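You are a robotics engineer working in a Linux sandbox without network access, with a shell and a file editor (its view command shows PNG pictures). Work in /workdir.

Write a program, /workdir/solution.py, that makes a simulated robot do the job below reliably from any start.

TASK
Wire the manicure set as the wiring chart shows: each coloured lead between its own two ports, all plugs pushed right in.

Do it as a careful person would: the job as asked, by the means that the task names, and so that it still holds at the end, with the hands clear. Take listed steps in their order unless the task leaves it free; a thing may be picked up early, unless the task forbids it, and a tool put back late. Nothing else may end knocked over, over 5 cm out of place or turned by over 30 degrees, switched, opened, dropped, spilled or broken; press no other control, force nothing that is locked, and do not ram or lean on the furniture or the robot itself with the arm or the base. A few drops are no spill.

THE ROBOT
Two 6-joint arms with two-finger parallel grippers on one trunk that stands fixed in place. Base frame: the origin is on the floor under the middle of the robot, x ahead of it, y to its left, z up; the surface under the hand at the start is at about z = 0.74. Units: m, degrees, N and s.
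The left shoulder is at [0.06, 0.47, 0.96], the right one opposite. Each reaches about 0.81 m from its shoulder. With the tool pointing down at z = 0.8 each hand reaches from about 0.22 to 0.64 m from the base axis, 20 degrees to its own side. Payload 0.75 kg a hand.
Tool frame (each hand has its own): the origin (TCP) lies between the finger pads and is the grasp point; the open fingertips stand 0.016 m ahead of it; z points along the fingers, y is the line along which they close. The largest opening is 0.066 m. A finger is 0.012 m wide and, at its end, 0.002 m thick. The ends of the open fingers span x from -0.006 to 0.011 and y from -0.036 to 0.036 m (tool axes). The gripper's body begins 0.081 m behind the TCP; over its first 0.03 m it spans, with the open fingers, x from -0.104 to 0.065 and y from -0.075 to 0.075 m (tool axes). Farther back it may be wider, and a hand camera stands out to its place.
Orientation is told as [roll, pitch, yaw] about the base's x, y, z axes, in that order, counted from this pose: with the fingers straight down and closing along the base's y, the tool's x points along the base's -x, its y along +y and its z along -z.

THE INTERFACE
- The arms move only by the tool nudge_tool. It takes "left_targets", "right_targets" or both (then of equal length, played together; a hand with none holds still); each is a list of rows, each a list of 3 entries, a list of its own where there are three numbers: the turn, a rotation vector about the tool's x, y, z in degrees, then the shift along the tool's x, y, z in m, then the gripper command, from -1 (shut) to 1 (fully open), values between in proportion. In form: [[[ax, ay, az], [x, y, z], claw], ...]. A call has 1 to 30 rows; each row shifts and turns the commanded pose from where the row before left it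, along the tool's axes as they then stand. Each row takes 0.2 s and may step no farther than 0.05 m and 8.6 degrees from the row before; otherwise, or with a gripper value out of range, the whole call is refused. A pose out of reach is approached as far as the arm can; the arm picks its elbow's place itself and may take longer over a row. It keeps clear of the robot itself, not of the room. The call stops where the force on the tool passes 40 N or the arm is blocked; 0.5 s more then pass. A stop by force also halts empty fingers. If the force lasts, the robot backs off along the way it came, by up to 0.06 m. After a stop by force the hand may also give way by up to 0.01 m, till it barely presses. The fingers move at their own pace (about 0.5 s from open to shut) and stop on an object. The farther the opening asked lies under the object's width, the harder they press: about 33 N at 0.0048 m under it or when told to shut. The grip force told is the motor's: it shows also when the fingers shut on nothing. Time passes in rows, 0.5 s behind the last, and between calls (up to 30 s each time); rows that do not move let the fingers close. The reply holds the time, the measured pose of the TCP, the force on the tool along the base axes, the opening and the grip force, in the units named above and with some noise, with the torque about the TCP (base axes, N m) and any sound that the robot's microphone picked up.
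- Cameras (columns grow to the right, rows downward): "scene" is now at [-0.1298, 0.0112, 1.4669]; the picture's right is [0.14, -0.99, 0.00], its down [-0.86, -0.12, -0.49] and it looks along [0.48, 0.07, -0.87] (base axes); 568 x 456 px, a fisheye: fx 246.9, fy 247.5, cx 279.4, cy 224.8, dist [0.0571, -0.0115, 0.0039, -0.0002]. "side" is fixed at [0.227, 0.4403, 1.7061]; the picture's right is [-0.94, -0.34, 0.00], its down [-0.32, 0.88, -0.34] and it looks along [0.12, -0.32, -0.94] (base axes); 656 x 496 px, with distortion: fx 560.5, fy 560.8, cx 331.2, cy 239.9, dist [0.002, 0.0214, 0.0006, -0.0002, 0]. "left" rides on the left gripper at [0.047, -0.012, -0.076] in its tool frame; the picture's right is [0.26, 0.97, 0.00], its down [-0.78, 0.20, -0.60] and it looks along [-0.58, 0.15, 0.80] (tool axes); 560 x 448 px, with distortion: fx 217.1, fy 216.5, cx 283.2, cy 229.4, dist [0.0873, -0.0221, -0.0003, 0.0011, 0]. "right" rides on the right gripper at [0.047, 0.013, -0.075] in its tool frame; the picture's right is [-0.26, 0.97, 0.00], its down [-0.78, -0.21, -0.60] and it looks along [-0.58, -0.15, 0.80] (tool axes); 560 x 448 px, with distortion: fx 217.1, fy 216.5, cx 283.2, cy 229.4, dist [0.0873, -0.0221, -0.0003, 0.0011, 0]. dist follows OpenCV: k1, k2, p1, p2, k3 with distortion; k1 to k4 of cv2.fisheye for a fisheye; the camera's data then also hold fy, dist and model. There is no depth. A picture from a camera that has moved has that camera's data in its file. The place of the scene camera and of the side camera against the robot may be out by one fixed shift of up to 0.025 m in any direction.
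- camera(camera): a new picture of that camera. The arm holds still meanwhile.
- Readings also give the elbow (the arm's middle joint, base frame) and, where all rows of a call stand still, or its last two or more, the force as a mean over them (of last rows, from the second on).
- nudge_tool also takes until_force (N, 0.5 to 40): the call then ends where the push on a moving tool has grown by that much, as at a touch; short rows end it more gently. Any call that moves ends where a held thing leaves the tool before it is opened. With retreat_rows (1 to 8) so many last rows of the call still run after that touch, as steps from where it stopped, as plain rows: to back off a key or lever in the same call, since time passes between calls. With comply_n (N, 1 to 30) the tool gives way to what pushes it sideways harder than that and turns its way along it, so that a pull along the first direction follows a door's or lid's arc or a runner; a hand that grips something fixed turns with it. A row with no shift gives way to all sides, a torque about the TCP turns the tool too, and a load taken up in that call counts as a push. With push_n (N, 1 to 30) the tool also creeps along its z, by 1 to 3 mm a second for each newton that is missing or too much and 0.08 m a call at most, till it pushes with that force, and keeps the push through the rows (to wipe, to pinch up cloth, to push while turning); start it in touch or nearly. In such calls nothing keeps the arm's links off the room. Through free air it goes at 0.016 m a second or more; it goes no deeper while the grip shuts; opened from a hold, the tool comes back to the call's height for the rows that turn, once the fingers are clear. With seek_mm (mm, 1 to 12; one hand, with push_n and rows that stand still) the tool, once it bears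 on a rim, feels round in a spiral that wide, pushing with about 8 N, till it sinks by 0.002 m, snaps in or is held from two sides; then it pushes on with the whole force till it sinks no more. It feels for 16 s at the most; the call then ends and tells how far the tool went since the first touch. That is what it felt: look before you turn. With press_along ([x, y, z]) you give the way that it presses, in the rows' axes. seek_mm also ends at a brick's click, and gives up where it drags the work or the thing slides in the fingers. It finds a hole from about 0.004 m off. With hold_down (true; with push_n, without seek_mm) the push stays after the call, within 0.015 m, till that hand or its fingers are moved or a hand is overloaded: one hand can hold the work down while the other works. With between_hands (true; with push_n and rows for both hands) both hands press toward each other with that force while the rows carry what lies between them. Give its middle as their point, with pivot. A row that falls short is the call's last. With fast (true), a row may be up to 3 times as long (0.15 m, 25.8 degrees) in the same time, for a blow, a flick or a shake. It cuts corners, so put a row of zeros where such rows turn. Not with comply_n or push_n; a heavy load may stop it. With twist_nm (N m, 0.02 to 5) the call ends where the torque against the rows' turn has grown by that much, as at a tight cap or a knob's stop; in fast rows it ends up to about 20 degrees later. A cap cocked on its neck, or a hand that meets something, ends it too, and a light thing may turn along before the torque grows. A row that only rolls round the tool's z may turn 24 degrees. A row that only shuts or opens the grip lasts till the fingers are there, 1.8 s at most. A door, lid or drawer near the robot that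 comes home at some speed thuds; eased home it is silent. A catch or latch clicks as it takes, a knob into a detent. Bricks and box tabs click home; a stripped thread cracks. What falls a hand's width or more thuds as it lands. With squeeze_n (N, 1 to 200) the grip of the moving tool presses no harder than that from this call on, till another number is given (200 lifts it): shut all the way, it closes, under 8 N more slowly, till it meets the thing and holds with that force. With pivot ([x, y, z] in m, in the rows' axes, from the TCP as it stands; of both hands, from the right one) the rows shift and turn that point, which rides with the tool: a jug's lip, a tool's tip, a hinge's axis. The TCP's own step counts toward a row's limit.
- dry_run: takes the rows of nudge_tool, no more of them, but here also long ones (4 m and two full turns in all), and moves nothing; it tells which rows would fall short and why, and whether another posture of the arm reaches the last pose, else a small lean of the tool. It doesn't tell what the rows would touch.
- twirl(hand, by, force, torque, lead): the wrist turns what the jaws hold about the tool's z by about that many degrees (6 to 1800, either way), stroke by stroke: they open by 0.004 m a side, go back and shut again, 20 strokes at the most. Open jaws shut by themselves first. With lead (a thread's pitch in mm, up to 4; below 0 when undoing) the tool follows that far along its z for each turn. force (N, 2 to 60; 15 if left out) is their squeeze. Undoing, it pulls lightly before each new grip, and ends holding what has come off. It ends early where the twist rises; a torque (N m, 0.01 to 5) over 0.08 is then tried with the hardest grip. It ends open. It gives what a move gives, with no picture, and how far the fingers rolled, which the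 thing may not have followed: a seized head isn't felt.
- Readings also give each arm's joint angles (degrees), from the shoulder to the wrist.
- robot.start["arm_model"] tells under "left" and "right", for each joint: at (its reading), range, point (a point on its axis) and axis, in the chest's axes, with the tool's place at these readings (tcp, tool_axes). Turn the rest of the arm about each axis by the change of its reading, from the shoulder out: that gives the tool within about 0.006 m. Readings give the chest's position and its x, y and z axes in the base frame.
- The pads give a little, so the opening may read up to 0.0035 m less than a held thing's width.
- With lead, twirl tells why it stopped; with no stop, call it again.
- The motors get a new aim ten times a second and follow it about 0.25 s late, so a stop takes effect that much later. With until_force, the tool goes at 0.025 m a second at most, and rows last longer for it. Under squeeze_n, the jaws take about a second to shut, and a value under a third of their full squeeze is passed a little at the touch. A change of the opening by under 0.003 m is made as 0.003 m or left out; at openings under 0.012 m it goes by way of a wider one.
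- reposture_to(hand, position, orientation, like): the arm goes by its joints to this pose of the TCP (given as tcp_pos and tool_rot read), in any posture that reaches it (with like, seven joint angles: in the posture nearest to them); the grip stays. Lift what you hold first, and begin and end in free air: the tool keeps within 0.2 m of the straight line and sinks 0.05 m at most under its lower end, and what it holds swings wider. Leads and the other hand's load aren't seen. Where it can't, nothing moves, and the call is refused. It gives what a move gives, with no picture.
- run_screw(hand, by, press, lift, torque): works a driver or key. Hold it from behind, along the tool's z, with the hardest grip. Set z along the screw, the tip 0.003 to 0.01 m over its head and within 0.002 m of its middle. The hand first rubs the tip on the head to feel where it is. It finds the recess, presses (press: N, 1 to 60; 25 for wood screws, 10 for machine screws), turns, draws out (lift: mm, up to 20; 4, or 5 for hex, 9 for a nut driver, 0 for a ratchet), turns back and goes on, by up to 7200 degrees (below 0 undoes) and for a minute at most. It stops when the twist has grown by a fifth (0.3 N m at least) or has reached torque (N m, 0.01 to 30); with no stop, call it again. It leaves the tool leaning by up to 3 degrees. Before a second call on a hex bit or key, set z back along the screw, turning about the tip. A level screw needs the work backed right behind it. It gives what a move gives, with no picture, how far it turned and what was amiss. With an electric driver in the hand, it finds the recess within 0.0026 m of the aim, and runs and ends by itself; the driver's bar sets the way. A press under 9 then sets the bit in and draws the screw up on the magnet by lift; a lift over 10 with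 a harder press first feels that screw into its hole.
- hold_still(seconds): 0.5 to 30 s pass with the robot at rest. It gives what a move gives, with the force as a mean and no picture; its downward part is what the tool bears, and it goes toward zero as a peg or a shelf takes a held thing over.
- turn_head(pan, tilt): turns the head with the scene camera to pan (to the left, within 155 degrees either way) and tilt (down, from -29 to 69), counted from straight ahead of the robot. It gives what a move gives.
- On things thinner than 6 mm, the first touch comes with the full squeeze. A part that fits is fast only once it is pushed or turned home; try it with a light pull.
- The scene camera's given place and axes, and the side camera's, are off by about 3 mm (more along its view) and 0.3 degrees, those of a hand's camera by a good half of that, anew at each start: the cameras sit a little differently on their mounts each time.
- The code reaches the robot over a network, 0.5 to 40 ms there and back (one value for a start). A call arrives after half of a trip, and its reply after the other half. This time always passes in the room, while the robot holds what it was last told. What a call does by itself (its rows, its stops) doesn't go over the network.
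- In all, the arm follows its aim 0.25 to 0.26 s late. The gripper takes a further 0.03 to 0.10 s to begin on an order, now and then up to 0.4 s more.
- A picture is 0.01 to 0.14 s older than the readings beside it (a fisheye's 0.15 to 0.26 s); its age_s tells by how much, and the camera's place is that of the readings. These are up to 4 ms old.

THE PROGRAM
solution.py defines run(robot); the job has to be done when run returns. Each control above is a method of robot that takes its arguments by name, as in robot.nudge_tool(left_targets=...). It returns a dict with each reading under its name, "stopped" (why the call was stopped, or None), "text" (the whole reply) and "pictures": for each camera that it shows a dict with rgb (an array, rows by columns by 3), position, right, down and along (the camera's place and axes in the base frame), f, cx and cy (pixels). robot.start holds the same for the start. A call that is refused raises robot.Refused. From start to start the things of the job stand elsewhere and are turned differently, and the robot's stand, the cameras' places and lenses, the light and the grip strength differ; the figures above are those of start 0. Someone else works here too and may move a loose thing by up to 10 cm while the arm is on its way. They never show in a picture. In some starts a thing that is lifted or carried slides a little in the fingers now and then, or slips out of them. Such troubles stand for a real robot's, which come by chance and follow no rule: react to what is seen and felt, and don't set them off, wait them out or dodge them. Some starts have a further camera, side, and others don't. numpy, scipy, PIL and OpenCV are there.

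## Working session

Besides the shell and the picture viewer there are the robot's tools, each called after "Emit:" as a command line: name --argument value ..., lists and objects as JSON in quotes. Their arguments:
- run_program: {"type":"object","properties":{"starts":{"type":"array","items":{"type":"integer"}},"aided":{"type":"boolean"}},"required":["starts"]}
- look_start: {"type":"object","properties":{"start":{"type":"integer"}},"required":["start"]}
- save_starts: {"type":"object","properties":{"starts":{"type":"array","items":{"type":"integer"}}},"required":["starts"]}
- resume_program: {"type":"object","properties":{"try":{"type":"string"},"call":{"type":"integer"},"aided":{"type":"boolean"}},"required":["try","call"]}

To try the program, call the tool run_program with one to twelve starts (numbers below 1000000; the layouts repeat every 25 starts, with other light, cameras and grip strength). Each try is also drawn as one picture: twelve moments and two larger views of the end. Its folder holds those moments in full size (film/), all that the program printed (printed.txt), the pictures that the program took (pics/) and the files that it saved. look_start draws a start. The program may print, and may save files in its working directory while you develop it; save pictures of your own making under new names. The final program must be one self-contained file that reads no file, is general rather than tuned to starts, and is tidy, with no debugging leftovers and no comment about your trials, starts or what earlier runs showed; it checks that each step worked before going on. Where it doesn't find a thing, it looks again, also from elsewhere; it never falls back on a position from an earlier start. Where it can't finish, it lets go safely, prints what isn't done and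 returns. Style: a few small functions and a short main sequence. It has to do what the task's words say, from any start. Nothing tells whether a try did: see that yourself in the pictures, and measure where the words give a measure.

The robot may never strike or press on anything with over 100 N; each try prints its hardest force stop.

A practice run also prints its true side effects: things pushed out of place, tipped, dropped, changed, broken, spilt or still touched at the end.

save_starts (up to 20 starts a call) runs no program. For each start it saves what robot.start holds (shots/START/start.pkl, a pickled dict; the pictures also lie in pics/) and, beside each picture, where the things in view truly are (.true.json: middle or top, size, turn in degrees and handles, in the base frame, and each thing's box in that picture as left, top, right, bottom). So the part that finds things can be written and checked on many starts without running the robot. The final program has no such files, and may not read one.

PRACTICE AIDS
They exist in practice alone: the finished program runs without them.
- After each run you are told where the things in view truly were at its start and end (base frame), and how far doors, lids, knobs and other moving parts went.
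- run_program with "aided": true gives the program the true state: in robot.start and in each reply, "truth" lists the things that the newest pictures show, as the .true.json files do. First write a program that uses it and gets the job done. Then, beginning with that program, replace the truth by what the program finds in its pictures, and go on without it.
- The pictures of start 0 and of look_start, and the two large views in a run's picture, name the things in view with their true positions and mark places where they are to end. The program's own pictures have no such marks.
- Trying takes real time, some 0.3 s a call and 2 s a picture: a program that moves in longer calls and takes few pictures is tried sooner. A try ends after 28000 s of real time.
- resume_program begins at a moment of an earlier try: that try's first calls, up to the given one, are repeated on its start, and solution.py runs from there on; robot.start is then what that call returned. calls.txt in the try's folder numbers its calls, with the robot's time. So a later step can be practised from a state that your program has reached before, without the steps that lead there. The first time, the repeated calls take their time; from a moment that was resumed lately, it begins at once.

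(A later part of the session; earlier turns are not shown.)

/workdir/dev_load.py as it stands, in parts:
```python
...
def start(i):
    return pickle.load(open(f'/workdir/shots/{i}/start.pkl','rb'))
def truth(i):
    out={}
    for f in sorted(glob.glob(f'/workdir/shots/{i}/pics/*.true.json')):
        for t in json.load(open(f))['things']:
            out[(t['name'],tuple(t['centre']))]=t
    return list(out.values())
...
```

```bash
cd /workdir; cat src/e_scene.py src/f_plan.py src/g_take.py
```

```text
# ---------------------------------------------------------------- the overview

# Width, height, and the colour of the front: its chroma and its log brightness against the wood.
UNITS = {"NAIL LAMP": (0.19, 0.152, (-0.14, 0.25, 0.2)), "DUST EXTRACTOR": (0.17, 0.087, (0.14, 0.33, -0.2)),
         "POWER HUB": (0.19, 0.086, (-0.01, 0.08, -1.2)), "DRILL CONTROL": (0.15, 0.101, (0.06, 0.58, -0.8)),
         "HANDPIECE DOCK": (0.08, 0.076, (-0.15, 0.27, -0.28))}
FOOT = 0.004


def find_units(view):
    """The rough pose of each unit's face that shows, from where its colour begins behind the bare wood."""
    grid = table_grid(np.array([0.54, 0.15, TABLE]), (0.2, 0.7))
    bright = np.log(view.sample(view.grey, grid) + 4)
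    colours = np.dstack([view.sample(chroma(view), grid), bright - np.median(bright[:40, 150:-150])])
    kinds = np.array([(0, 0, -0.1)] + [colour for _, _, colour in UNITS.values()])
    nearest = np.linalg.norm((colours[:, :, None] - kinds) * [1, 1, 0.3], axis=-1).argmin(-1)
    x, y = np.mgrid[-60:61, -60:61] * MAP_CELL
    faces = {}
    for kind, (name, (width, _, _)) in enumerate(UNITS.items(), 1):
        best = 1.2
        for yaw in np.radians(np.arange(-24, 25, 3)):
            behind, beside = x * np.cos(yaw) + y * np.sin(yaw), np.abs(y * np.cos(yaw) - x * np.sin(yaw)) - width / 2
            front, wood = ((np.abs(behind - side * 0.012) < 0.012) & (beside < 0) for side in (1, -1))
            flanks = (np.abs(behind - 0.006) < 0.006) & (np.abs(beside - 0.007) < 0.007)
            score = (correlate(nearest == kind, front / front.sum() - 0.5 * flanks / flanks.sum())
                     + correlate(nearest == 0, wood / wood.sum()))
            if score.max() > best:
                best, place = score.max(), grid.reshape(-1, 3)[score.argmax()]
                faces[name] = pose(np.c_[-heading(yaw + np.pi / 2), UP, -heading(yaw)], place + FOOT * UP)
    return faces


# ---------------------------------------------------------------- choosing an arm and a way to hold it

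PAD = np.array([0.0025, 0.0, 0.0112])
HOLD_AT, PIN_LENGTH = -0.004, PIN_TIP - BODY_END
TILTS = np.radians([12, 18, 24, 30])
# Corners of the fingers, the gripper's body, its camera and its bracket, in the tool's axes.
HAND = np.array([(x, side * y, z) for side in (1, -1) for x, y, z in [
    (-0.026, 0.045, -0.044), (0.03, 0.045, -0.044), (-0.03, 0.075, -0.081), (0.03, 0.075, -0.081),
    (0.07, 0.03, -0.06), (-0.065, 0.03, -0.09), (-0.104, 0.03, -0.09), (-0.104, 0.03, -0.125)]])


def planned_grip(tilt):
    """Where a well-held plug sits, in the tool's axes."""
    axes = tool_axes(0, tilt, 0).T
    return pose(axes, PAD - HOLD_AT * axes[:, 0])


def hand_for(plug, roll, grip):
    return moved(plug, np.r_[0, 0, 0, roll, 0, 0]) @ np.linalg.inv(grip)


def socket(face, place, gap):
    """The pose of a plug whose pin is still gap away from a port."""
    tip = carry(face, [place, PORT_HEIGHT, 0]) + gap * unit(face[:3, 2] * [1, 1, 0])
    return pose(np.c_[-face[:3, 2], -face[:3, 0], face[:3, 1]], tip + PIN_TIP * face[:3, 2])


def clearance(hand, faces):
    points = carry(hand, HAND)
    room = points[:, 2].min() - TABLE - 0.015
    for name, face in faces.items():
        width, height, _ = UNITS[name]
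        across, up, out = carry(np.linalg.inv(face), points).T
        room = min(room, np.max([np.abs(across) - width / 2, up + FOOT - height, out], axis=0).min())
    return room


def strain(arm, hand, faces, bend):
    """How awkward a pose is: the elbow straighter than bend, the wrist nearly straight, the hand near something."""
    joints = arm.posture(hand)
    if joints is None or joints[2] < 0.7:
        return np.inf
    shortfall = np.array([bend - joints[2], 0.45 - joints[4], 0.006 - clearance(hand, faces)])
    return (np.maximum(shortfall / [0.3, 0.2, 0.005], 0) ** 2).sum()


def roll_at_port(arm, faces, port, tilt):
    """The least strain of plugging in with this tilt, and the roll that gives it."""
    name, _, place = port
    return min((sum(strain(arm, hand_for(socket(faces[name], place, gap), roll, planned_grip(tilt)), faces, bend)
                    for gap, bend in ((0.05, 1.0), (-PIN_LENGTH, 1.5))) + (roll / 0.7) ** 2 + ((tilt - 0.33) / 0.2) ** 2, roll)
               for roll in -arm.sign * np.radians(np.arange(-10, 51, 10)))


def roll_at_table(arm, faces, plug, tilt):
    """The least strain of taking a lying plug with this tilt, and the roll that gives it."""
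    return min((strain(arm, hand_for(plug, roll, planned_grip(tilt)), faces, 0.9) + (roll / 0.12) ** 2, roll)
               for roll in np.radians([0, -7, 7, -14, 14]))


def pin_offset(face, place, plug):
    """Where the pin's tip is from the port: to the right, up and out."""
    return carry(np.linalg.inv(face) @ plug, [PIN_TIP, 0, 0]) - [place, PORT_HEIGHT, 0]


def ways_to_port(arms, faces, port):
    """Each workable (strain, arm, tilt, roll) for a port, the easiest first."""
    ways = [(cost, arm, tilt, roll) for arm, tilt in product(arms, TILTS) if arm.sign * faces[port[0]][1, 3] > -0.2
            for cost, roll in [roll_at_port(arm, faces, port, tilt)] if cost < 20]
    if not ways:
        raise Trouble("the port is out of reach")
    return sorted(ways, key=lambda way: way[0])


# ---------------------------------------------------------------- taking a plug and laying it down

CARRY_HEIGHT = 0.06


def park(arm):
    arm.claw = OPEN
    arm.go(pose(TOOL_DOWN, [0.28, 0.5 * arm.sign, 0.93]), pace=0.04)


def sight_plug(arm, colour, guess, reach):
    """The lying plug nearest to a guess, as the hand's camera sees it."""
    view = arm.look()
    found = [plug for score, plug in lying_plugs(view, colour, guess[:3, 3], (reach, reach)) if score > 0.5]
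    for rough in sorted(found, key=lambda plug: np.linalg.norm(plug[:3, 3] - guess[:3, 3])):
        plug, share = fit_plug(view, colour, rough, [0.01, 0.01, 0.008, 0.01, 0.06, 0.15])
        if share > 0.35:
            return plug
    raise Trouble(f"no {colour} plug under the hand")


def see_grip(arm, view, colour, grip):
    """Where the held plug sits in the tool's axes."""
    def behind_finger(points):
        return (points[:, 0] > -0.006) & (points[:, 1] * arm.sign < -0.003)

    plug, share = fit_plug(view, colour, arm.pose @ grip, [0.004, 0.002, 0.003, 0.01, 0.12, 0.02], behind_finger)
    if share < 0.3 or not 0.01 < arm.opening < 0.015:
        raise Trouble(f"the {colour} plug is not in the fingers")
    return np.linalg.inv(arm.pose) @ plug


def take(arm, faces, colour, plug, tilt):
    """Picks a plug up from the table. Gives its pose in the tool's axes."""
    grip = planned_grip(tilt)
    back = UP - 0.25 * unit((plug[:3, 3] - arm.points[1]) * [1, 1, 0]) - 0.15 * plug[:3, 0]
    arm.claw = 0.0
    for height, reach in ((0.09, 0.07), (0.03, 0.02), (0.015, 0)):
        cost, roll = roll_at_table(arm, faces, plug, tilt)
        if cost > 30:
            raise Trouble(f"the {colour} plug cannot be reached")
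        grasp = hand_for(plug, roll, grip)
        arm.go(shifted(grasp, height * back))
        plug = sight_plug(arm, colour, plug, reach) if reach else plug
    arm.go(shifted(grasp, -0.002 * UP), pace=0.006)
    arm.grip(SHUT)
    if not 0.01 < arm.opening < 0.015:
        raise Trouble(f"the fingers did not close on the {colour} plug")
    arm.go(shifted(grasp, CARRY_HEIGHT * UP - 0.02 * plug[:3, 0]))
    return see_grip(arm, arm.look(), colour, grip)


def let_go(arm):
    arm.relax()
    arm.grip(0.0)
    arm.go(shifted(arm.pose, 0.03 * UP - 0.04 * arm.pose[:3, 2] + 0.01 * arm.pose[:3, 0]))


def lay_down(arm, grip, spot):
    hand = hand_for(spot, 0, grip)
    arm.go(shifted(hand, CARRY_HEIGHT * UP), shifted(hand, 0.015 * UP))
    arm.go(shifted(hand, -0.003 * UP), pace=0.006)
    let_go(arm)
```

```bash
cd /workdir; cat src/h_plug_in.py src/i_main.py dev_head.py dev_tail.py lib.py rep.py
```

```text
# ---------------------------------------------------------------- plugging in

def inspect(arm, face, port, colour, tilt, roll):
    """Looks at a port from above. Gives its face, and how deep a plug's pin is in it (None without a plug)."""
    name, _, place = port
    arm.claw = OPEN
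    for gap, height in ((0.05, 0.07), (0.08, 0.1)):
        arm.go(shifted(hand_for(socket(face, place, gap), roll, planned_grip(tilt)), height * UP), pace=0.04)
        view = arm.look()
        hide_leads(view)
        found, match, area = find_face(view, name, face, gap)
        if match > 0.75 and area > 0.0008:
            plug, share = fit_plug(view, colour, socket(found, place, -PIN_LENGTH), [0.005, 0.001, 0.001, 0.01, 0.04, 0.04])
            return found, -pin_offset(found, place, plug)[2] if share > 0.3 else None
    raise Trouble(f"the {name.lower()} is not where it seemed to be")


class Insertion:
    """Guides a held plug into a port by the hand's camera."""

    def __init__(self, arm, colour, port, face, grip, roll):
        self.arm, self.colour, (self.name, _, self.place) = arm, colour, port
        self.face, self.grip, self.roll = face, grip, roll

    def hand(self, gap):
        return hand_for(socket(self.face, self.place, gap), self.roll, self.grip)

    def offset(self):
        return pin_offset(self.face, self.place, self.arm.pose @ self.grip)

    def look(self, reach=0.0):
        """Measures the plug in the fingers and the face afresh. Tells whether the face was made out."""
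        view = self.arm.look()
        self.grip = see_grip(self.arm, view, self.colour, self.grip)
        hide_leads(view)
        corners = [(x, y * r, z * r) for x, r in ((0, 0.007), (BODY_END, 0.007), (PIN_TIP, 0.003)) for y in (-1, 1) for z in (-1, 1)]
        cv2.fillConvexPoly(view.free, cv2.convexHull(np.int32(view.project(carry(self.arm.pose @ self.grip, corners)))), 0)
        stiffness = np.diag(1 / np.array([0.004, 0.004, 0.004, 0.01, 0.01, 0.01]) ** 2)
        face, _, match, _ = align_face(view, self.name, self.face, self.face, stiffness)
        if match < 0.8 and reach:
            face, match, _ = find_face(view, self.name, self.face, reach, 0.0)
        if match > 0.75:
            self.face = face
        return match > 0.75

    def line_up(self, gaps):
        """Brings the pin up to the port. Tells whether it stands true."""
        self.arm.go(self.hand(gaps[0] + 0.015))
        seen = []
        for gap in gaps:
            self.arm.go(self.hand(gap), pace=0.01)
            seen.append(self.look(min(gap / 2, 0.02)))
            if gap < 0.015 and not any(seen[-2:]):
                return False
        return np.linalg.norm(self.offset()[:2]) < 0.0015

    def push(self, loads, lag):
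        """Presses along the port's axis with each load in turn. Tells whether the plug snapped in."""
        arm, snapped = self.arm, False
        for load in loads:
            joints = arm.solve(self.hand(self.offset()[2] - 0.0015), arm.joints)[0]
            torques = arm.forward(joints)[1][:3].T @ -self.face[:3, 2] * load
            arm.send([arm.forward(joints + lag + torques / STIFFNESS)[0]])
            if snapped:
                break
            snapped = bool(arm.reply.get("heard"))
        return snapped

    def run(self):
        for attempt in range(4):
            if not self.line_up((0.05, 0.035, 0.022, 0.012, 0.006, 0.002)[min(attempt, 2):]):
                continue
            lag = self.arm.lag()
            self.push((0, 2, 4, 6), lag)
            self.look()
            if self.offset()[2] > -0.0025:
                continue
            for loads in ((9, 12, 15, 18, 21), (20, 24)):
                self.push(loads, lag)
                self.look()
                if self.offset()[2] < 0.0007 - PIN_LENGTH:
                    return
        raise Trouble(f"the {self.colour} plug would not go in")


# ---------------------------------------------------------------- the job

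# From the middle outwards, so that a leaning hand has no plugged port under it.
ORDER = [3, 2, 1, 0, 4, 5, 7, 6]
HANDOVER = pose(np.eye(3), [0.42, 0.0, TABLE + PLUG_RADIUS])


def overview(robot):
    return View(robot.camera(camera="scene")["pictures"]["scene"])


def loose_plugs(view, colour, faces, count):
    """The likeliest plugs of a colour that lie in front of the units, from left to right."""
    def in_front(plug):
        places = [(carry(np.linalg.inv(face), plug[:3, 3]), UNITS[name][0]) for name, face in faces.items()]
        return all(out > 0.015 or abs(across) > width / 2 + 0.02 for (across, _, out), width in places)

    found = lying_plugs(view, colour, np.array([0.42, 0.15, TABLE + PLUG_RADIUS]), (0.22, 0.6))
    plugs = [plug for _, plug in found if in_front(plug)][:count]
    if not plugs:
        raise Trouble(f"no loose {colour} plug in sight")
    return sorted(plugs, key=lambda plug: -plug[1, 3])


def wire_port(robot, arms, wiring, index, done):
    port, colour = PORTS[index], wiring[index]
    partner = next(other for other, lead in enumerate(wiring) if lead == colour and other != index)
    view = overview(robot)
    faces = find_units(view)
    if port[0] not in faces:
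        raise Trouble(f"the {port[0].lower()} is not in sight")
    plug = loose_plugs(view, colour, faces, 1 if partner in done else 2)[0 if index < partner else -1]
    ways = ways_to_port(arms, faces, port)
    direct = min(ways, key=lambda way: way[0] + roll_at_table(way[1], faces, plug, way[2])[0])
    cost, arm, tilt, roll = direct
    if cost + roll_at_table(arm, faces, plug, tilt)[0] > ways[0][0] + 4:
        _, arm, tilt, roll = ways[0]
        _, helper, lean = min(((roll_at_table(other, faces, plug, lean)[0], other, lean) for other in arms for lean in TILTS),
                              key=lambda way: way[0])
        lay_down(helper, take(helper, faces, colour, plug, lean), HANDOVER)
        park(helper)
        plug = HANDOVER
    face, depth = inspect(arm, faces[port[0]], port, colour, tilt, roll)
    error = (face[:3, 3] - faces[port[0]][:3, 3]) * [1, 1, 0]
    faces = {name: shifted(rough, error) for name, rough in faces.items()}
    grip = take(arm, faces, colour, plug if plug is HANDOVER else shifted(plug, error), tilt)
    insertion = Insertion(arm, colour, port, face, grip, roll)
    arm.go(shifted(insertion.hand(0.075), 0.025 * UP))
    insertion.run()
    let_go(arm)
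    face, depth = inspect(arm, insertion.face, port, colour, tilt, roll)
    park(arm)
    if depth is None or depth < PIN_LENGTH - 0.002:
        raise Trouble(f"the {colour} plug is not right in")


def run(robot):
    arms = [Arm(robot, "left"), Arm(robot, "right")]
    for arm in arms:
        park(arm)
    robot.turn_head(pan=5, tilt=52)
    wiring = ["yellow", "blue", "blue", "yellow", "red", "red", "green", "green"]
    done = set()
    for index in ORDER:
        try:
            wire_port(robot, arms, wiring, index, done)
            done.add(index)
        except Trouble as trouble:
            print(trouble)
            for arm in arms:
                if arm.claw != OPEN:
                    let_go(arm)
                park(arm)

import pickle
np.set_printoptions(precision=1,suppress=True,linewidth=190)
def true_plug(t):
    a=np.radians(t['yaw']+90);R=Rotation.from_euler('ZY',[a,-np.radians(t['tilt']-90)]).as_matrix()
    return pose(R,np.array(t['centre']))
def true_face(t):
    f=heading(np.radians(t['yaw']+90));return pose(np.array([[f[1],-f[0],0],UP,-f]).T,np.array([*t['centre'][:2],.744])-.075*f)
class Spy:
    def __init__(s,r): s.r=r;s.start=r.start;s.Refused=r.Refused;s.log=[];s.last=r.start;s.tag='';s.truth=r.start.get('truth') or [];s.known={t['name']:t for t in s.truth}
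    def __getattr__(s,n):
        def f(**k):
            x=getattr(s.r,n)(**k)
            if n=='camera': s.log.append(dict(s.last,pictures=x['pictures'],truth=x.get('truth'),tag=s.tag));s.truth=x.get('truth') or [];s.known.update({t['name']:t for t in s.truth})
            else:
                s.last=x;s.log.append(dict(x,call=(n,k)))
                ls=[l[:110] for l in x['text'].split('\n') if ':' not in l or not l.startswith(('t:','left','right','chest','head ','stops so'))]
                if ls: say('   !',len(s.log),ls)
            return x
        return f
    def dump(s): pickle.dump(s.log,open('log.pkl','wb'))

# ---- development harness
import time,traceback
SPY=None;LOG=[]
def say(*a): LOG.append(' '.join(str(x) for x in a))
def tplug(colour,near):
    ts=[t for t in SPY.truth if t['name']==colour+' plug']
    return min(ts,key=lambda t:np.linalg.norm(t['centre']-near)) if ts else None
def wrap(name,after,owner=None):
    f=getattr(owner,name) if owner else globals()[name]
    def g(*a,**k):
        if name in('sight_plug','inspect','look','take'):SPY.tag=name
        try:r=f(*a,**k)
        except Trouble as e: say(name,'TROUBLE',e,'pic',npic()-1);raise
        try:after(r,*a,**k)
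        except Exception as e: say('devfail',name,repr(e))
        return r
    setattr(owner,name,g) if owner else globals().__setitem__(name,g)
def npic():return sum('call' not in r for r in SPY.log)
LAST={}
wrap('fit_plug',lambda r,*a:LAST.update(share=r[1]))
wrap('align_face',lambda r,*a:LAST.update(match=r[2],area=r[3]*1e4))
def d_sight(r,arm,c,guess,reach):
    t=tplug(c,r[:3,3]);say(' sight',npic()-1,r[:3,3]*1e3,'yaw %.0f pitch %.0f'%(np.degrees(yaw_of(r[:3,0])),np.degrees(r[2,0])),'moved',(r-guess)[:3,3]*1e3,'%.2f'%LAST['share'],t and ((r[:3,3]-t['centre'])*1e3,t['yaw']+90))
wrap('sight_plug',d_sight)
def d_take(r,arm,faces,c,plug,tilt):
    d=step_between(planned_grip(tilt),r);say(' took',npic()-1,arm.side,'tilt %.0f'%np.degrees(tilt),arm.opening,d[:3]*1e3,np.degrees(d[4:]),'%.2f'%LAST['share'])
wrap('take',d_take)
wrap('inspect',lambda r,arm,face,port,c,tilt,roll:say(' inspect',npic()-1,arm.side,'roll %.0f'%np.degrees(roll),(r[0]-face)[:3,3]*1e3,np.degrees(step_between(face,r[0])[3:]),'m%.2f a%.0f'%(LAST['match'],LAST['area']),'depth',r[1] and round(r[1]*1e3,1),'%.2f'%LAST['share']))
def d_look(r,s,reach=0):
    t=tplug(s.colour,s.arm.pose[:3,3]);u=SPY.known.get(s.name.lower())
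    say('  look',npic()-1,s.offset()*1e3,'true',t and u and (pin_offset(true_face(u),s.place,true_plug(t))*1e3),t and t['tilt'],'s%.2f m%.2f a%.0f'%(LAST['share'],LAST['match'],LAST['area']),'g',s.grip[:3,3]*1e3,'%.0f'%np.degrees(np.arcsin(s.grip[2,0])),'F%.0f'%np.linalg.norm(s.arm.force),'e%.0f w%.0f'%tuple(np.degrees(s.arm.joints[[2,4]])))
wrap('look',d_look,Insertion)
wrap('push',lambda r,s,*a:say('  push',a[0],r,s.offset()*1e3,'F%.0f'%np.linalg.norm(s.arm.force)),Insertion)
_wp=wire_port
def wire_port(robot,arms,wiring,index,*a):
    say('PORT',index,wiring[index],'call',len(SPY.log),'pic',npic());return _wp(robot,arms,wiring,index,*a)
_run=run
def run(robot):
    global SPY
    SPY=Spy(robot);t0=time.process_time()
    try:_run(SPY)
    except Exception: say(traceback.format_exc());print(traceback.format_exc()[-600:])
    finally:
        SPY.dump();open('dev.txt','w').write('\n'.join(LOG)+'\n');print('cpu %.0f'%(time.process_time()-t0),'tries',sum(l.startswith('PORT') for l in LOG))
import glob
exec(''.join(open(f).read() for f in sorted(glob.glob('/workdir/src/*.py'))))
np.set_printoptions(precision=2,suppress=True,linewidth=170)
from dev_load import *
def true_plug(t):
    a=np.radians(t['yaw']+90);R=Rotation.from_euler('ZY',[a,-np.radians(t['tilt']-90)]).as_matrix()
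    return pose(R,np.array(t['centre']))
def true_face(t):
    f=heading(np.radians(t['yaw']+90));return pose(np.array([[f[1],-f[0],0],UP,-f]).T,np.array([*t['centre'][:2],.744])-.075*f)
def draw_plug(view,plug,colour,box=None,s=5):
    pts,n=plug_outline(view,plug);pl=view.project(carry(plug,pts));o,c=colour_edges(view,colour,pl,n,2)
    c0=view.project(plug[:3,3]).astype(int)-[40,55]
    M=np.array([[-s,0,s*(c0[0]+80)],[0,-s,s*(c0[1]+100)]],float)
    im=cv2.warpAffine(view.rgb,M,(80*s,100*s),flags=cv2.INTER_CUBIC);im=np.uint8(255*(im/255.)**.7)
    f=lambda p:tuple(np.int32(np.round(M[:,:2]@p+M[:,2])))
    for p,nn,oo,cc in zip(pl,n,o,c):
        cv2.circle(im,f(p),1,(255,255,255),-1)
        if cc: cv2.circle(im,f(p+nn*oo),1,(255,0,255),-1)
    cv2.circle(im,f(view.project(carry(plug,[PIN_TIP,0,0]))),2,(0,255,255),-1)
    return im
from lib import *
import sys
def load(run):
    d=sorted(glob.glob('/workdir/runs/'+run+'*'))[-1];L=pickle.load(open(d+'/log.pkl','rb'))
    return d,L,[r for r in L if 'call' not in r]
def hand(d,r):
    class R: start=start(int(d.split('start')[-1])%25)
    side=list(r['pictures'])[0];A=Arm(R,side);A.read(r);return A,A.mask(View(r['pictures'][side]))
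```

View /workdir/start0/pics/000_scene.png

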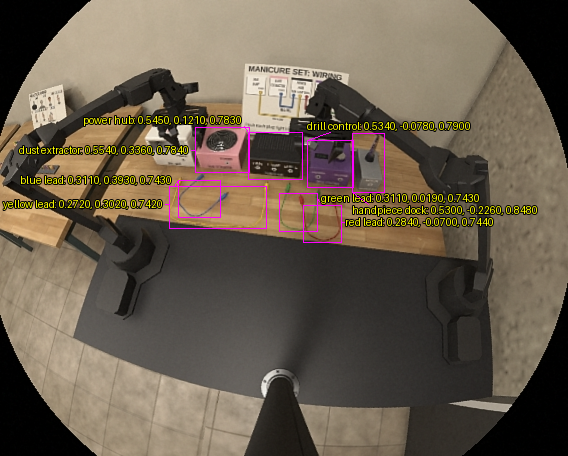

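```bash
cd /workdir; ls runs; cat show.py zoom.py dev_load.py; python3 -c "
from lib import *
for t in truth(0): print(t)
s=start(0);print(s.keys());print(s['arm_model']['left'])
"; cat runs/015_start9/dev.txt | head -70
```

```text
003_start0
004_start9
005_start9
006_start0
006_start14
006_start7
007_start0
007_start14
007_start7
008_start9
009_start9
010_start9
011_start9
012_start9
013_start9
014_start9
015_start9
import sys
from dev_load import *
d=sorted(glob.glob('runs/*'))[-1] if len(sys.argv)<2 or sys.argv[1]=='-' else glob.glob('runs/'+sys.argv[1]+'*')[0]
L=pickle.load(open(d+'/log.pkl','rb'))
ims=[np.ascontiguousarray(p['rgb'][::-1,::-1]) if c in('left','right') else p['rgb'].copy() for r in L for c,p in r['pictures'].items()]
for k,i in enumerate(ims): cv2.putText(i,str(k),(5,25),0,.8,(255,255,0),2)
print(d,len(ims))
sel=eval(sys.argv[2]) if len(sys.argv)>2 else range(min(12,len(ims)))
save('g1',grid([ims[k] for k in sel],3))
import sys
from dev_load import *
d=sorted(glob.glob('runs/*'))[-1] if sys.argv[1]=='-' else glob.glob('runs/'+sys.argv[1]+'*')[0]
L=pickle.load(open(d+'/log.pkl','rb'))
ims=[(np.ascontiguousarray(p['rgb'][::-1,::-1]),r.get('tag','')) for r in L for c,p in r['pictures'].items()]
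out=[]
for k in eval(sys.argv[2]):
    im=cv2.resize(ims[k][0][140:290,225:325],None,fx=4,fy=4,interpolation=cv2.INTER_CUBIC)
    im=np.uint8(255*(im/255.)**.7)
    cv2.putText(im,str(k)+' '+str(ims[k][1]),(5,25),0,.8,(255,255,0),2);out.append(im)
save('g1',grid(out,4))
import pickle, json, numpy as np, cv2, glob, os
def start(i):
    return pickle.load(open(f'/workdir/shots/{i}/start.pkl','rb'))
def truth(i):
    out={}
    for f in sorted(glob.glob(f'/workdir/shots/{i}/pics/*.true.json')):
        for t in json.load(open(f))['things']:
            out[(t['name'],tuple(t['centre']))]=t
    return list(out.values())
def save(name,rgb,s=1):
    if s!=1: rgb=cv2.resize(rgb,None,fx=s,fy=s,interpolation=cv2.INTER_CUBIC)
    cv2.imwrite('/workdir/v/'+name+'.png',rgb[...,::-1] if rgb.ndim==3 else rgb)
def grid(ims,n):
    h=max(i.shape[0] for i in ims); w=max(i.shape[1] for i in ims)
    rows=(len(ims)+n-1)//n
    G=np.zeros((rows*h,n*w,3),np.uint8)
    for k,i in enumerate(ims):
        if i.ndim==2: i=np.dstack([i]*3)
        G[k//n*h:k//n*h+i.shape[0],k%n*w:k%n*w+i.shape[1]]=i
    return G
{'name': 'yellow lead', 'centre': [0.272, 0.302, 0.742], 'corners': [[0.388, 0.138, 0.747], [0.371, 0.477, 0.747], [0.245, 0.458, 0.742], [0.254, 0.151, 0.742]], 'top_z': 0.747, 'box': [242, 249, 379, 461]}
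{'name': 'yellow plug', 'centre': [0.393, 0.478, 0.747], 'size': [0.014, 0.014, 0.048], 'yaw': -87.0, 'tilt': 90, 'foot_top_z': [0.74, 0.754], 'box': [214, 427, 242, 441]}
{'name': 'yellow plug', 'centre': [0.41, 0.139, 0.747], 'size': [0.014, 0.014, 0.048], 'yaw': -87.0, 'tilt': 90, 'foot_top_z': [0.74, 0.754], 'box': [282, 236, 303, 242]}
{'name': 'blue lead', 'centre': [0.311, 0.393, 0.743], 'corners': [[0.407, 0.413, 0.747], [0.312, 0.452, 0.742], [0.257, 0.365, 0.742], [0.329, 0.297, 0.747]], 'top_z': 0.747, 'box': [236, 371, 334, 437]}
{'name': 'blue plug', 'centre': [0.425, 0.401, 0.747], 'size': [0.014, 0.014, 0.048], 'yaw': -124.0, 'tilt': 90, 'foot_top_z': [0.74, 0.754], 'box': [220, 368, 237, 393]}
{'name': 'blue plug', 'centre': [0.348, 0.285, 0.747], 'size': [0.014, 0.014, 0.048], 'yaw': -124.0, 'tilt': 90, 'foot_top_z': [0.74, 0.754]}
{'name': 'green lead', 'centre': [0.311, 0.019, 0.743], 'corners': [[0.395, 0.064, 0.747], [0.273, 0.062, 0.742], [0.263, -0.014, 0.742], [0.381, -0.045, 0.747]], 'top_z': 0.747, 'box': [318, 161, 400, 233]}
{'name': 'green plug', 'centre': [0.417, 0.061, 0.747], 'size': [0.014, 0.014, 0.048], 'yaw': -97.0, 'tilt': 90, 'foot_top_z': [0.74, 0.754], 'box': [295, 197, 319, 210]}
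{'name': 'green plug', 'centre': [0.402, -0.048, 0.747], 'size': [0.014, 0.014, 0.048], 'yaw': -97.0, 'tilt': 90, 'foot_top_z': [0.74, 0.754], 'box': [323, 150, 346, 163]}
{'name': 'red lead', 'centre': [0.284, -0.07, 0.744], 'corners': [[0.368, -0.11, 0.747], [0.35, 0.003, 0.747], [0.24, -0.032, 0.746], [0.256, -0.12, 0.742]], 'top_z': 0.747, 'box': [353, 134, 427, 194]}
{'name': 'red plug', 'centre': [0.371, 0.008, 0.747], 'size': [0.014, 0.014, 0.048], 'yaw': -75.0, 'tilt': 90, 'foot_top_z': [0.739, 0.755], 'box': [327, 182, 353, 191]}
{'name': 'red plug', 'centre': [0.389, -0.104, 0.747], 'size': [0.014, 0.014, 0.048], 'yaw': -75.0, 'tilt': 90, 'foot_top_z': [0.74, 0.754], 'box': [338, 130, 362, 138]}
{'name': 'drill control', 'centre': [0.534, -0.078, 0.79], 'size': [0.15, 0.15, 0.101], 'yaw': -89.0, 'tilt': 0, 'foot_top_z': [0.74, 0.841], 'box': [219, 58, 324, 167]}
{'name': 'power hub', 'centre': [0.545, 0.121, 0.783], 'size': [0.19, 0.15, 0.086], 'yaw': -90.0, 'tilt': 0, 'foot_top_z': [0.74, 0.826], 'box': [159, 135, 286, 270]}
{'name': 'dust extractor', 'centre': [0.554, 0.336, 0.784], 'size': [0.17, 0.15, 0.087], 'yaw': -89.0, 'tilt': 0, 'foot_top_z': [0.74, 0.827], 'box': [96, 246, 229, 379]}
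{'name': 'handpiece dock', 'centre': [0.53, -0.226, 0.848], 'size': [0.08, 0.15, 0.215], 'yaw': -86.0, 'tilt': 0, 'foot_top_z': [0.74, 0.955], 'box': [260, -17, 334, 89]}
dict_keys(['stopped', 'text', 't', 'left_tcp_pos', 'left_tool_rot', 'left_contact_force', 'left_wrist_torque', 'left_opening', 'left_gripper_force', 'left_joint angles', 'left_elbow', 'right_tcp_pos', 'right_tool_rot', 'right_contact_force', 'right_wrist_torque', 'right_opening', 'right_gripper_force', 'right_joint angles', 'right_elbow', 'chest position', 'chest axes', 'head pan, tilt', 'pictures', 'arm_model'])
{'at': [27.29, -10.13, 0.0, 108.84, 0.02, 81.78, 27.21], 'range': [[-175.0, 175.0], [-104.0, 70.0], [0.0, 0.0], [2.0, 178.0], [-175.0, 175.0], [-105.0, 126.0], [-175.0, 175.0]], 'point': [[0.06, 0.47, -0.048], [0.06, 0.47, 0.0], [0.06, 0.47, 0.0], [0.0652, 0.4673, 0.3058], [0.2409, 0.3767, 0.2755], [0.3287, 0.3313, 0.2604], [0.3279, 0.3317, 0.1556]], 'axis': [[0.0, 0.0, -1.0], [0.4585, 0.8887, 0.0], [0.0, 0.0, 0.0], [0.4585, 0.8887, 0.0], [-0.8784, 0.4532, 0.1514], [0.4585, 0.8887, -0.0003], [0.0078, -0.0036, 1.0]], 'slides': [False, False, False, False, False, False, False], 'tcp': [0.3273, 0.3321, 0.0606], 'tool_axes': [[-1.0, 0.0005, 0.007], [0.0006, 1.0, 0.0036], [-0.007, 0.0036, -1.0]]}
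PORT 3 yellow call 3 pic 0
 inspect 1 left roll -20 [-22.5   8.1 -16.3] [-8.1 11.3  2.4] m0.96 a41 depth None 0.00
 sight 2 [407.8 151.2 734. ] yaw 15 pitch -2 moved [ 18.3   9.  -13. ] 0.79 (array([  7.8,  29.2, -13. ]), 2.0)
 sight 3 [411.7 145.4 740.1] yaw 16 pitch -3 moved [ 3.9 -5.7  6.1] 0.59 (array([11.7, 23.4, -6.9]), 2.0)
   ! 13 ['stopped in row 1 (left hand): the force on the tool passed its limit at 40 N (the readings are from after the ']
take TROUBLE the fingers did not close on the yellow plug pic 3
PORT 2 blue call 18 pic 4
 inspect 5 left roll -10 [-12.3   8.8 -11.2] [-6.9 11.9  2.1] m0.94 a35 depth None 0.00
 sight 6 [372.3 221.1 734.3] yaw -16 pitch -1 moved [  2.6  -1.6 -12.7] 0.81 (array([  1.3,  20.1, -12.7]), -28.0)
 sight 7 [380.1 221.3 737.7] yaw -15 pitch -2 moved [7.7 0.2 3.4] 0.68 (array([ 9.1, 20.3, -9.3]), -28.0)
   ! 27 ['stopped in row 3 (left hand): the force on the tool passed its limit at 40 N (the readings are from after the ']
 took 8 left tilt 12 0.0126 [ 1.2 -0.1 -3.6] [ 3.4 -0.6] 0.42
  look 9 [10.7 -5.5 59.4] true [ 8.2 -4.2 58.1] 92 s0.53 m0.91 a13 g [-2.5 -0.4 15.8] 14 F17 e96 w36
  look 10 [-7.5 -8.5 34.4] true [-8.3 -8.  34.8] 90 s0.54 m0.84 a11 g [-2.4 -0.4 15.9] 14 F17 e92 w39
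  look 11 [-2.8 -4.2 20.7] true [-4.1 -3.6 20.9] 91 s0.57 m0.89 a20 g [-2.7 -0.4 16. ] 13 F19 e88 w41
  look 12 [-2.1 -2.1 11.1] true [-2.9 -2.  11.9] 90 s0.58 m0.91 a23 g [-2.5 -0.3 16.2] 13 F18 e86 w43
  look 13 [-1.9 -1.7  6.2] true [-2.9 -2.   6.9] 90 s0.58 m0.92 a24 g [-2.5 -0.3 16.5] 13 F15 e84 w44
  look 14 [-1.3 -0.5  0.7] true [-2.8  0.4  1.9] 91 s0.57 m0.90 a26 g [-2.6  0.1 16.7] 13 F19 e84 w44
  push (0, 2, 4, 6) False [ 1.1 -0.3 -3.8] F27
  look 15 [ 0.3 -0.7 -4.1] true [-1.3  0.4 -3.1] 91 s0.57 m0.91 a26 g [-2.7 -0.3 16.6] 14 F27 e82 w45
   ! 54 ['heard: snap']
  push (9, 12, 15, 18, 21) True [ 1.7 -0.1 -9.7] F25
  look 16 [ 0.2 -0.5 -9.3] true [-0.6  0.4 -8. ] 91 s0.58 m0.91 a28 g [-2.1 -0.  16.3] 14 F25 e80 w45
  push (20, 24) False [  1.1  -0.5 -11.1] F35
  look 17 [  0.3  -0.8 -10.9] true [-0.4  0.  -9. ] 90 s0.57 m0.91 a29 g [-2.3 -0.  16.2] 14 F35 e79 w46
 inspect 18 left roll -10 [-13.4   8.9  -6.9] [-0.1 -0.4 -0.6] m0.90 a32 depth 9.4 0.78
PORT 1 blue call 64 pic 19
inspect TROUBLE the dust extractor is not where it seemed to be pic 21
PORT 0 yellow call 71 pic 22
inspect TROUBLE the nail lamp is not where it seemed to be pic 24
PORT 4 red call 78 pic 25
 inspect 26 right roll 40 [-13.   24.8   5.2] [ 1.  -1.1 -0.3] m0.91 a44 depth None 0.00
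 sight 27 [ 368.  -166.6  745.3] yaw 29 pitch 0 moved [  7.  -23.4  -1.7] 0.81 (array([ 1. ,  9.4, -1.7]), 30.0)
 sight 28 [ 364.6 -168.3  748.2] yaw 29 pitch 0 moved [-3.4 -1.7  2.9] 0.78 (array([-2.4,  7.7,  1.2]), 30.0)
 took 29 right tilt 12 0.0126 [-1.9  1.2  0.1] [0.2 0.5] 0.44
  look 30 [-1.7  1.7 47.1] true [ 0.   3.4 50. ] 91 s0.38 m0.92 a15 g [-0.3  0.1 11. ] 9 F18 e86 w18
  look 31 [ 1.5  0.8 34.8] true [ 4.8  3.2 38. ] 88 s0.44 m0.90 a17 g [-0.9  0.1 11.4] 8 F19 e82 w24
  look 32 [ 1.7  1.5 21.9] true [ 5.3  3.7 25.1] 87 s0.48 m0.89 a19 g [-0.9 -0.1 12.3] 6 F20 e77 w28
  look 33 [-0.4  0.1 13.2] true [ 2.8  2.3 16.1] 86 s0.46 m0.88 a21 g [-1.  -0.2 12.2] 7 F21 e74 w31
  look 34 [-0.3  0.2  6.5] true [3.8 2.7 9. ] 87 s0.46 m0.87 a25 g [-0.6 -0.2 12.2] 9 F20 e73 w30
  look 35 [-0.8 -1.3  3.7] true [2.  1.2 7. ] 88 s0.46 m0.91 a27 g [-0.4 -0.5 11.9] 9 F6 e73 w29
  look 36 [-2.2  1.9 36.2] true [ 0.   4.2 39. ] 88 s0.41 m0.90 a17 g [-0.5 -0.2 11.8] 8 F19 e81 w24
  look 37 [ 1.5 -0.7 23.2] true [ 5.8  1.3 26.1] 86 s0.43 m0.90 a18 g [-0.5 -0.2 11.9] 8 F20 e77 w29
  look 38 [-0.  -0.3 12.5] true [ 3.4  1.7 15. ] 87 s0.47 m0.89 a21 g [-0.8 -0.3 11.9] 8 F22 e75 w29
  look 39 [ 0.4 -0.3  5.9] true [2.6 2.6 8. ] 89 s0.46 m0.91 a25 g [-0.4 -0.4 12.1] 9 F18 e74 w29
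  look 40 [-1.   2.6  1.1] true [1.6 4.6 4. ] 89 s0.45 m0.91 a29 g [-0.4 -0.5 11.7] 9 F13 e74 w27
  look 41 [-2.4  1.2 23. ] true [-0.4  3.6 26. ] 89 s0.40 m0.90 a20 g [-0.5 -0.1 11.7] 9 F19 e79 w25
  look 42 [ 2.1  0.2 12.8] true [ 5.   2.2 15. ] 88 s0.43 m0.90 a21 g [-0.8 -0.2 12. ] 8 F20 e76 w28
  look 43 [ 0.2 -0.6  5.6] true [3.  1.2 8. ] 88 s0.43 m0.90 a25 g [-0.8 -0.4 12. ] 8 F23 e73 w29
  look 44 [-1.7  0.1  1.7] true [2.  3.2 4. ] 88 s0.45 m0.89 a27 g [-0.4 -0.6 12.3] 9 F21 e72 w30
  look 45 [-1.1  1.5 24.1] true [ 0.6  3.6 27. ] 89 s0.43 m0.90 a20 g [-0.5 -0.4 11.7] 8 F20 e79 w25
  look 46 [ 0.7 -0.5 12.2] true [ 3.4  1.2 14. ] 88 s0.42 m0.90 a22 g [-0.5 -0.6 11.5] 9 F20 e75 w28
  look 47 [-2.5 -0.7  4. ] true [0.6 1.2 6. ] 88 s0.46 m0.89 a26 g [-0.9 -0.2 13. ] 11 F19 e74 w27
  look 48 [-1.4 -3.9  4.7] true [ 0.2 -1.4  7. ] 89 s0.44 m0.90 a26 g [-1.1 -0.6 12.6] 11 F23 e75 w25
PORT 5 red call 138 pic 49
 inspect 50 right roll 20 [-11.8   0.7   4.6] [ 2.  -0.4 -1.4] m0.94 a19 depth None 0.00
 sight 51 [ 411.9 -221.2  743.9] yaw -60 pitch 0 moved [ 3.8  0.1 -3.1] 0.81 (array([ 1.9,  7.8, -3.1]), -60.0)
 sight 52 [ 409.3 -221.8  744.4] yaw -60 pitch -0 moved [-2.6 -0.6  0.6] 0.78 (array([-0.7,  7.2, -2.6]), -60.0)
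 took 53 right tilt 18 0.0126 [ 0.9 -0.3 -0.1] [2.9 0.3] 0.51
  look 54 [-0.9  1.5 49.8] true [-1.   1.4 50. ] 91 s0.44 m0.97 a10 g [-0.6  0.1 11. ] 20 F17 e98 w16
  look 55 [-2.1  1.2 34.7] true [-2.4  1.  36. ] 90 s0.52 m0.97 a9 g [-1.   0.1 11.4] 19 F18 e95 w18
  look 56 [-0.4  1.5 22.4] true [-0.4  2.  24. ] 90 s0.52 m0.97 a7 g [-0.9  0.1 11.3] 19 F14 e92 w20
  look 57 [ 0.1  0.  11.6] true [ 0.6  1.  13. ] 90 s0.50 m0.96 a6 g [-1.2  0.1 11.4] 19 F19 e90 w21
  look 58 [0.1 1.1 7.4] true [0.6 2.  8. ] 90 s0.53 m0.96 a6 g [-1.2 -0.  11.8] 20 F19 e89 w22
  look 59 [-1.4  1.   2.5] true [-1.  1.  2.] 90 s0.47 m0.95 a5 g [-1.1  0.1 11.4] 19 F17 e87 w23
  look 60 [-1.2  0.8 34.6] true [-1.   1.6 36. ] 89 s0.50 m0.97 a9 g [-1.1 -0.  11.9] 20 F17 e94 w19
  look 61 [-1.2  0.5 24. ] true [-1.4  1.  25. ] 90 s0.47 m0.98 a8 g [-1.1 -0.1 11.4] 19 F17 e92 w20
  look 62 [-1.1  1.3 12.8] true [-1.  2. 14.] 90 s0.50 m0.97 a7 g [-0.8  0.  11.1] 20 F19 e90 w21
  look 63 [-1.1 -1.   7.4] true [-1.  0.  8.] 90 s0.49 m0.96 a6 g [-0.6  0.  11. ] 20 F18 e89 w22
  look 64 [0.2 0.7 2.5] true [0.2 0.4 2. ] 91 s0.52 m0.85 a6 g [-0.6 -0.1 11.2] 19 F20 e87 w23
```

```bash
cd /workdir; grep -l seek_mm runs/*/calls.txt; grep -l push_n runs/*/calls.txt; ls runs/015_start9; ls *.py; cat fitlag.py
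```

```text
calls.txt
dev.txt
film
film.png
log.pkl
pics
printed.txt
solution.py
dev_cam.py
dev_err.py
dev_fit.py
dev_fit2.py
dev_fit3.py
dev_head.py
dev_kin.py
dev_load.py
dev_tail.py
dev_tmpl.py
dev_tmpl2.py
exp.py
exp_ins.py
fitlag.py
lagplot.py
lib.py
lib0.py
rep.py
show.py
solution.py
t1.py
t10.py
t2.py
t3.py
t4.py
t5.py
t6.py
t7.py
t8.py
t9.py
zoom.py
from rep import *
S=[]
for run in sys.argv[1:]:
    d,L,P=load(run)
    class R: start=start(int(d.split('start')[-1])%25)
    arms={s:Arm(R,s) for s in('left','right')}
    for n,r in enumerate(L):
        if 'call' not in r or r['call'][0]!='nudge_tool':continue
        k=r['call'][1];side='left' if 'left_targets' in k else 'right';A=arms[side];rows=k[side+'_targets'];q0=A.joints;p0=A.pose
        c=[A.solve(A.aim,A.joints)[0]]
        for row in rows:A.aim=moved(A.aim,np.r_[row[1],np.radians(row[0])]);c.append(A.solve(A.aim,c[-1])[0])
        A.read(r)
        if r['stopped']:A.aim=A.pose
        nxt=L[n+1].get('tag','') if n+1<len(L) else ''
        dist=np.linalg.norm((A.pose-p0)[:3,3])
        S.append(dict(key=(run,side),q0=q0,q=A.joints,c=np.array(c[1:]),J=A.forward(A.joints)[1],R=A.pose[:3,:3],run=nxt=='look' and .003<dist<.03 and A.pose[0,3]-p0[0,3]>.002 and np.linalg.norm(A.force)<26,stop=r['stopped']))
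def errs(x,g):
    sag=np.radians([0,x[0],x[1],0,0,0]);F=np.radians(x[2:8]);out=[];off=np.zeros(6);first=True
    for s in S:
        if not s['run']:first=True;continue
        q=s['q0'];o=np.linalg.solve(s['J'],off)
        for c in s['c']:q=np.clip(q,c+o-sag-F,c+o-sag+F)
        e=s['J']@(s['q']-q);off=off+(.8 if first else g)*e
        tip=e[:3]+np.cross(e[3:],s['R']@[-.024,0,.017])
        if not first:out.append(tip[1:]*1e3)
        first=False
    return np.array(out)
x0=np.array([-.33,.08,.25,1.17,.65,.25,.35,.2])
for g in(0,.2,.4,.6,1):
    r=least_squares(lambda x:np.r_[errs(x,g).ravel(),(x-x0)/.15],x0,loss='soft_l1',diff_step=.03)
    e=errs(r.x,g);print(g,len(e),errs(x0,g).std(0),r.x,e.std(0),np.percentile(np.linalg.norm(e,axis=1),[50,90]))
```

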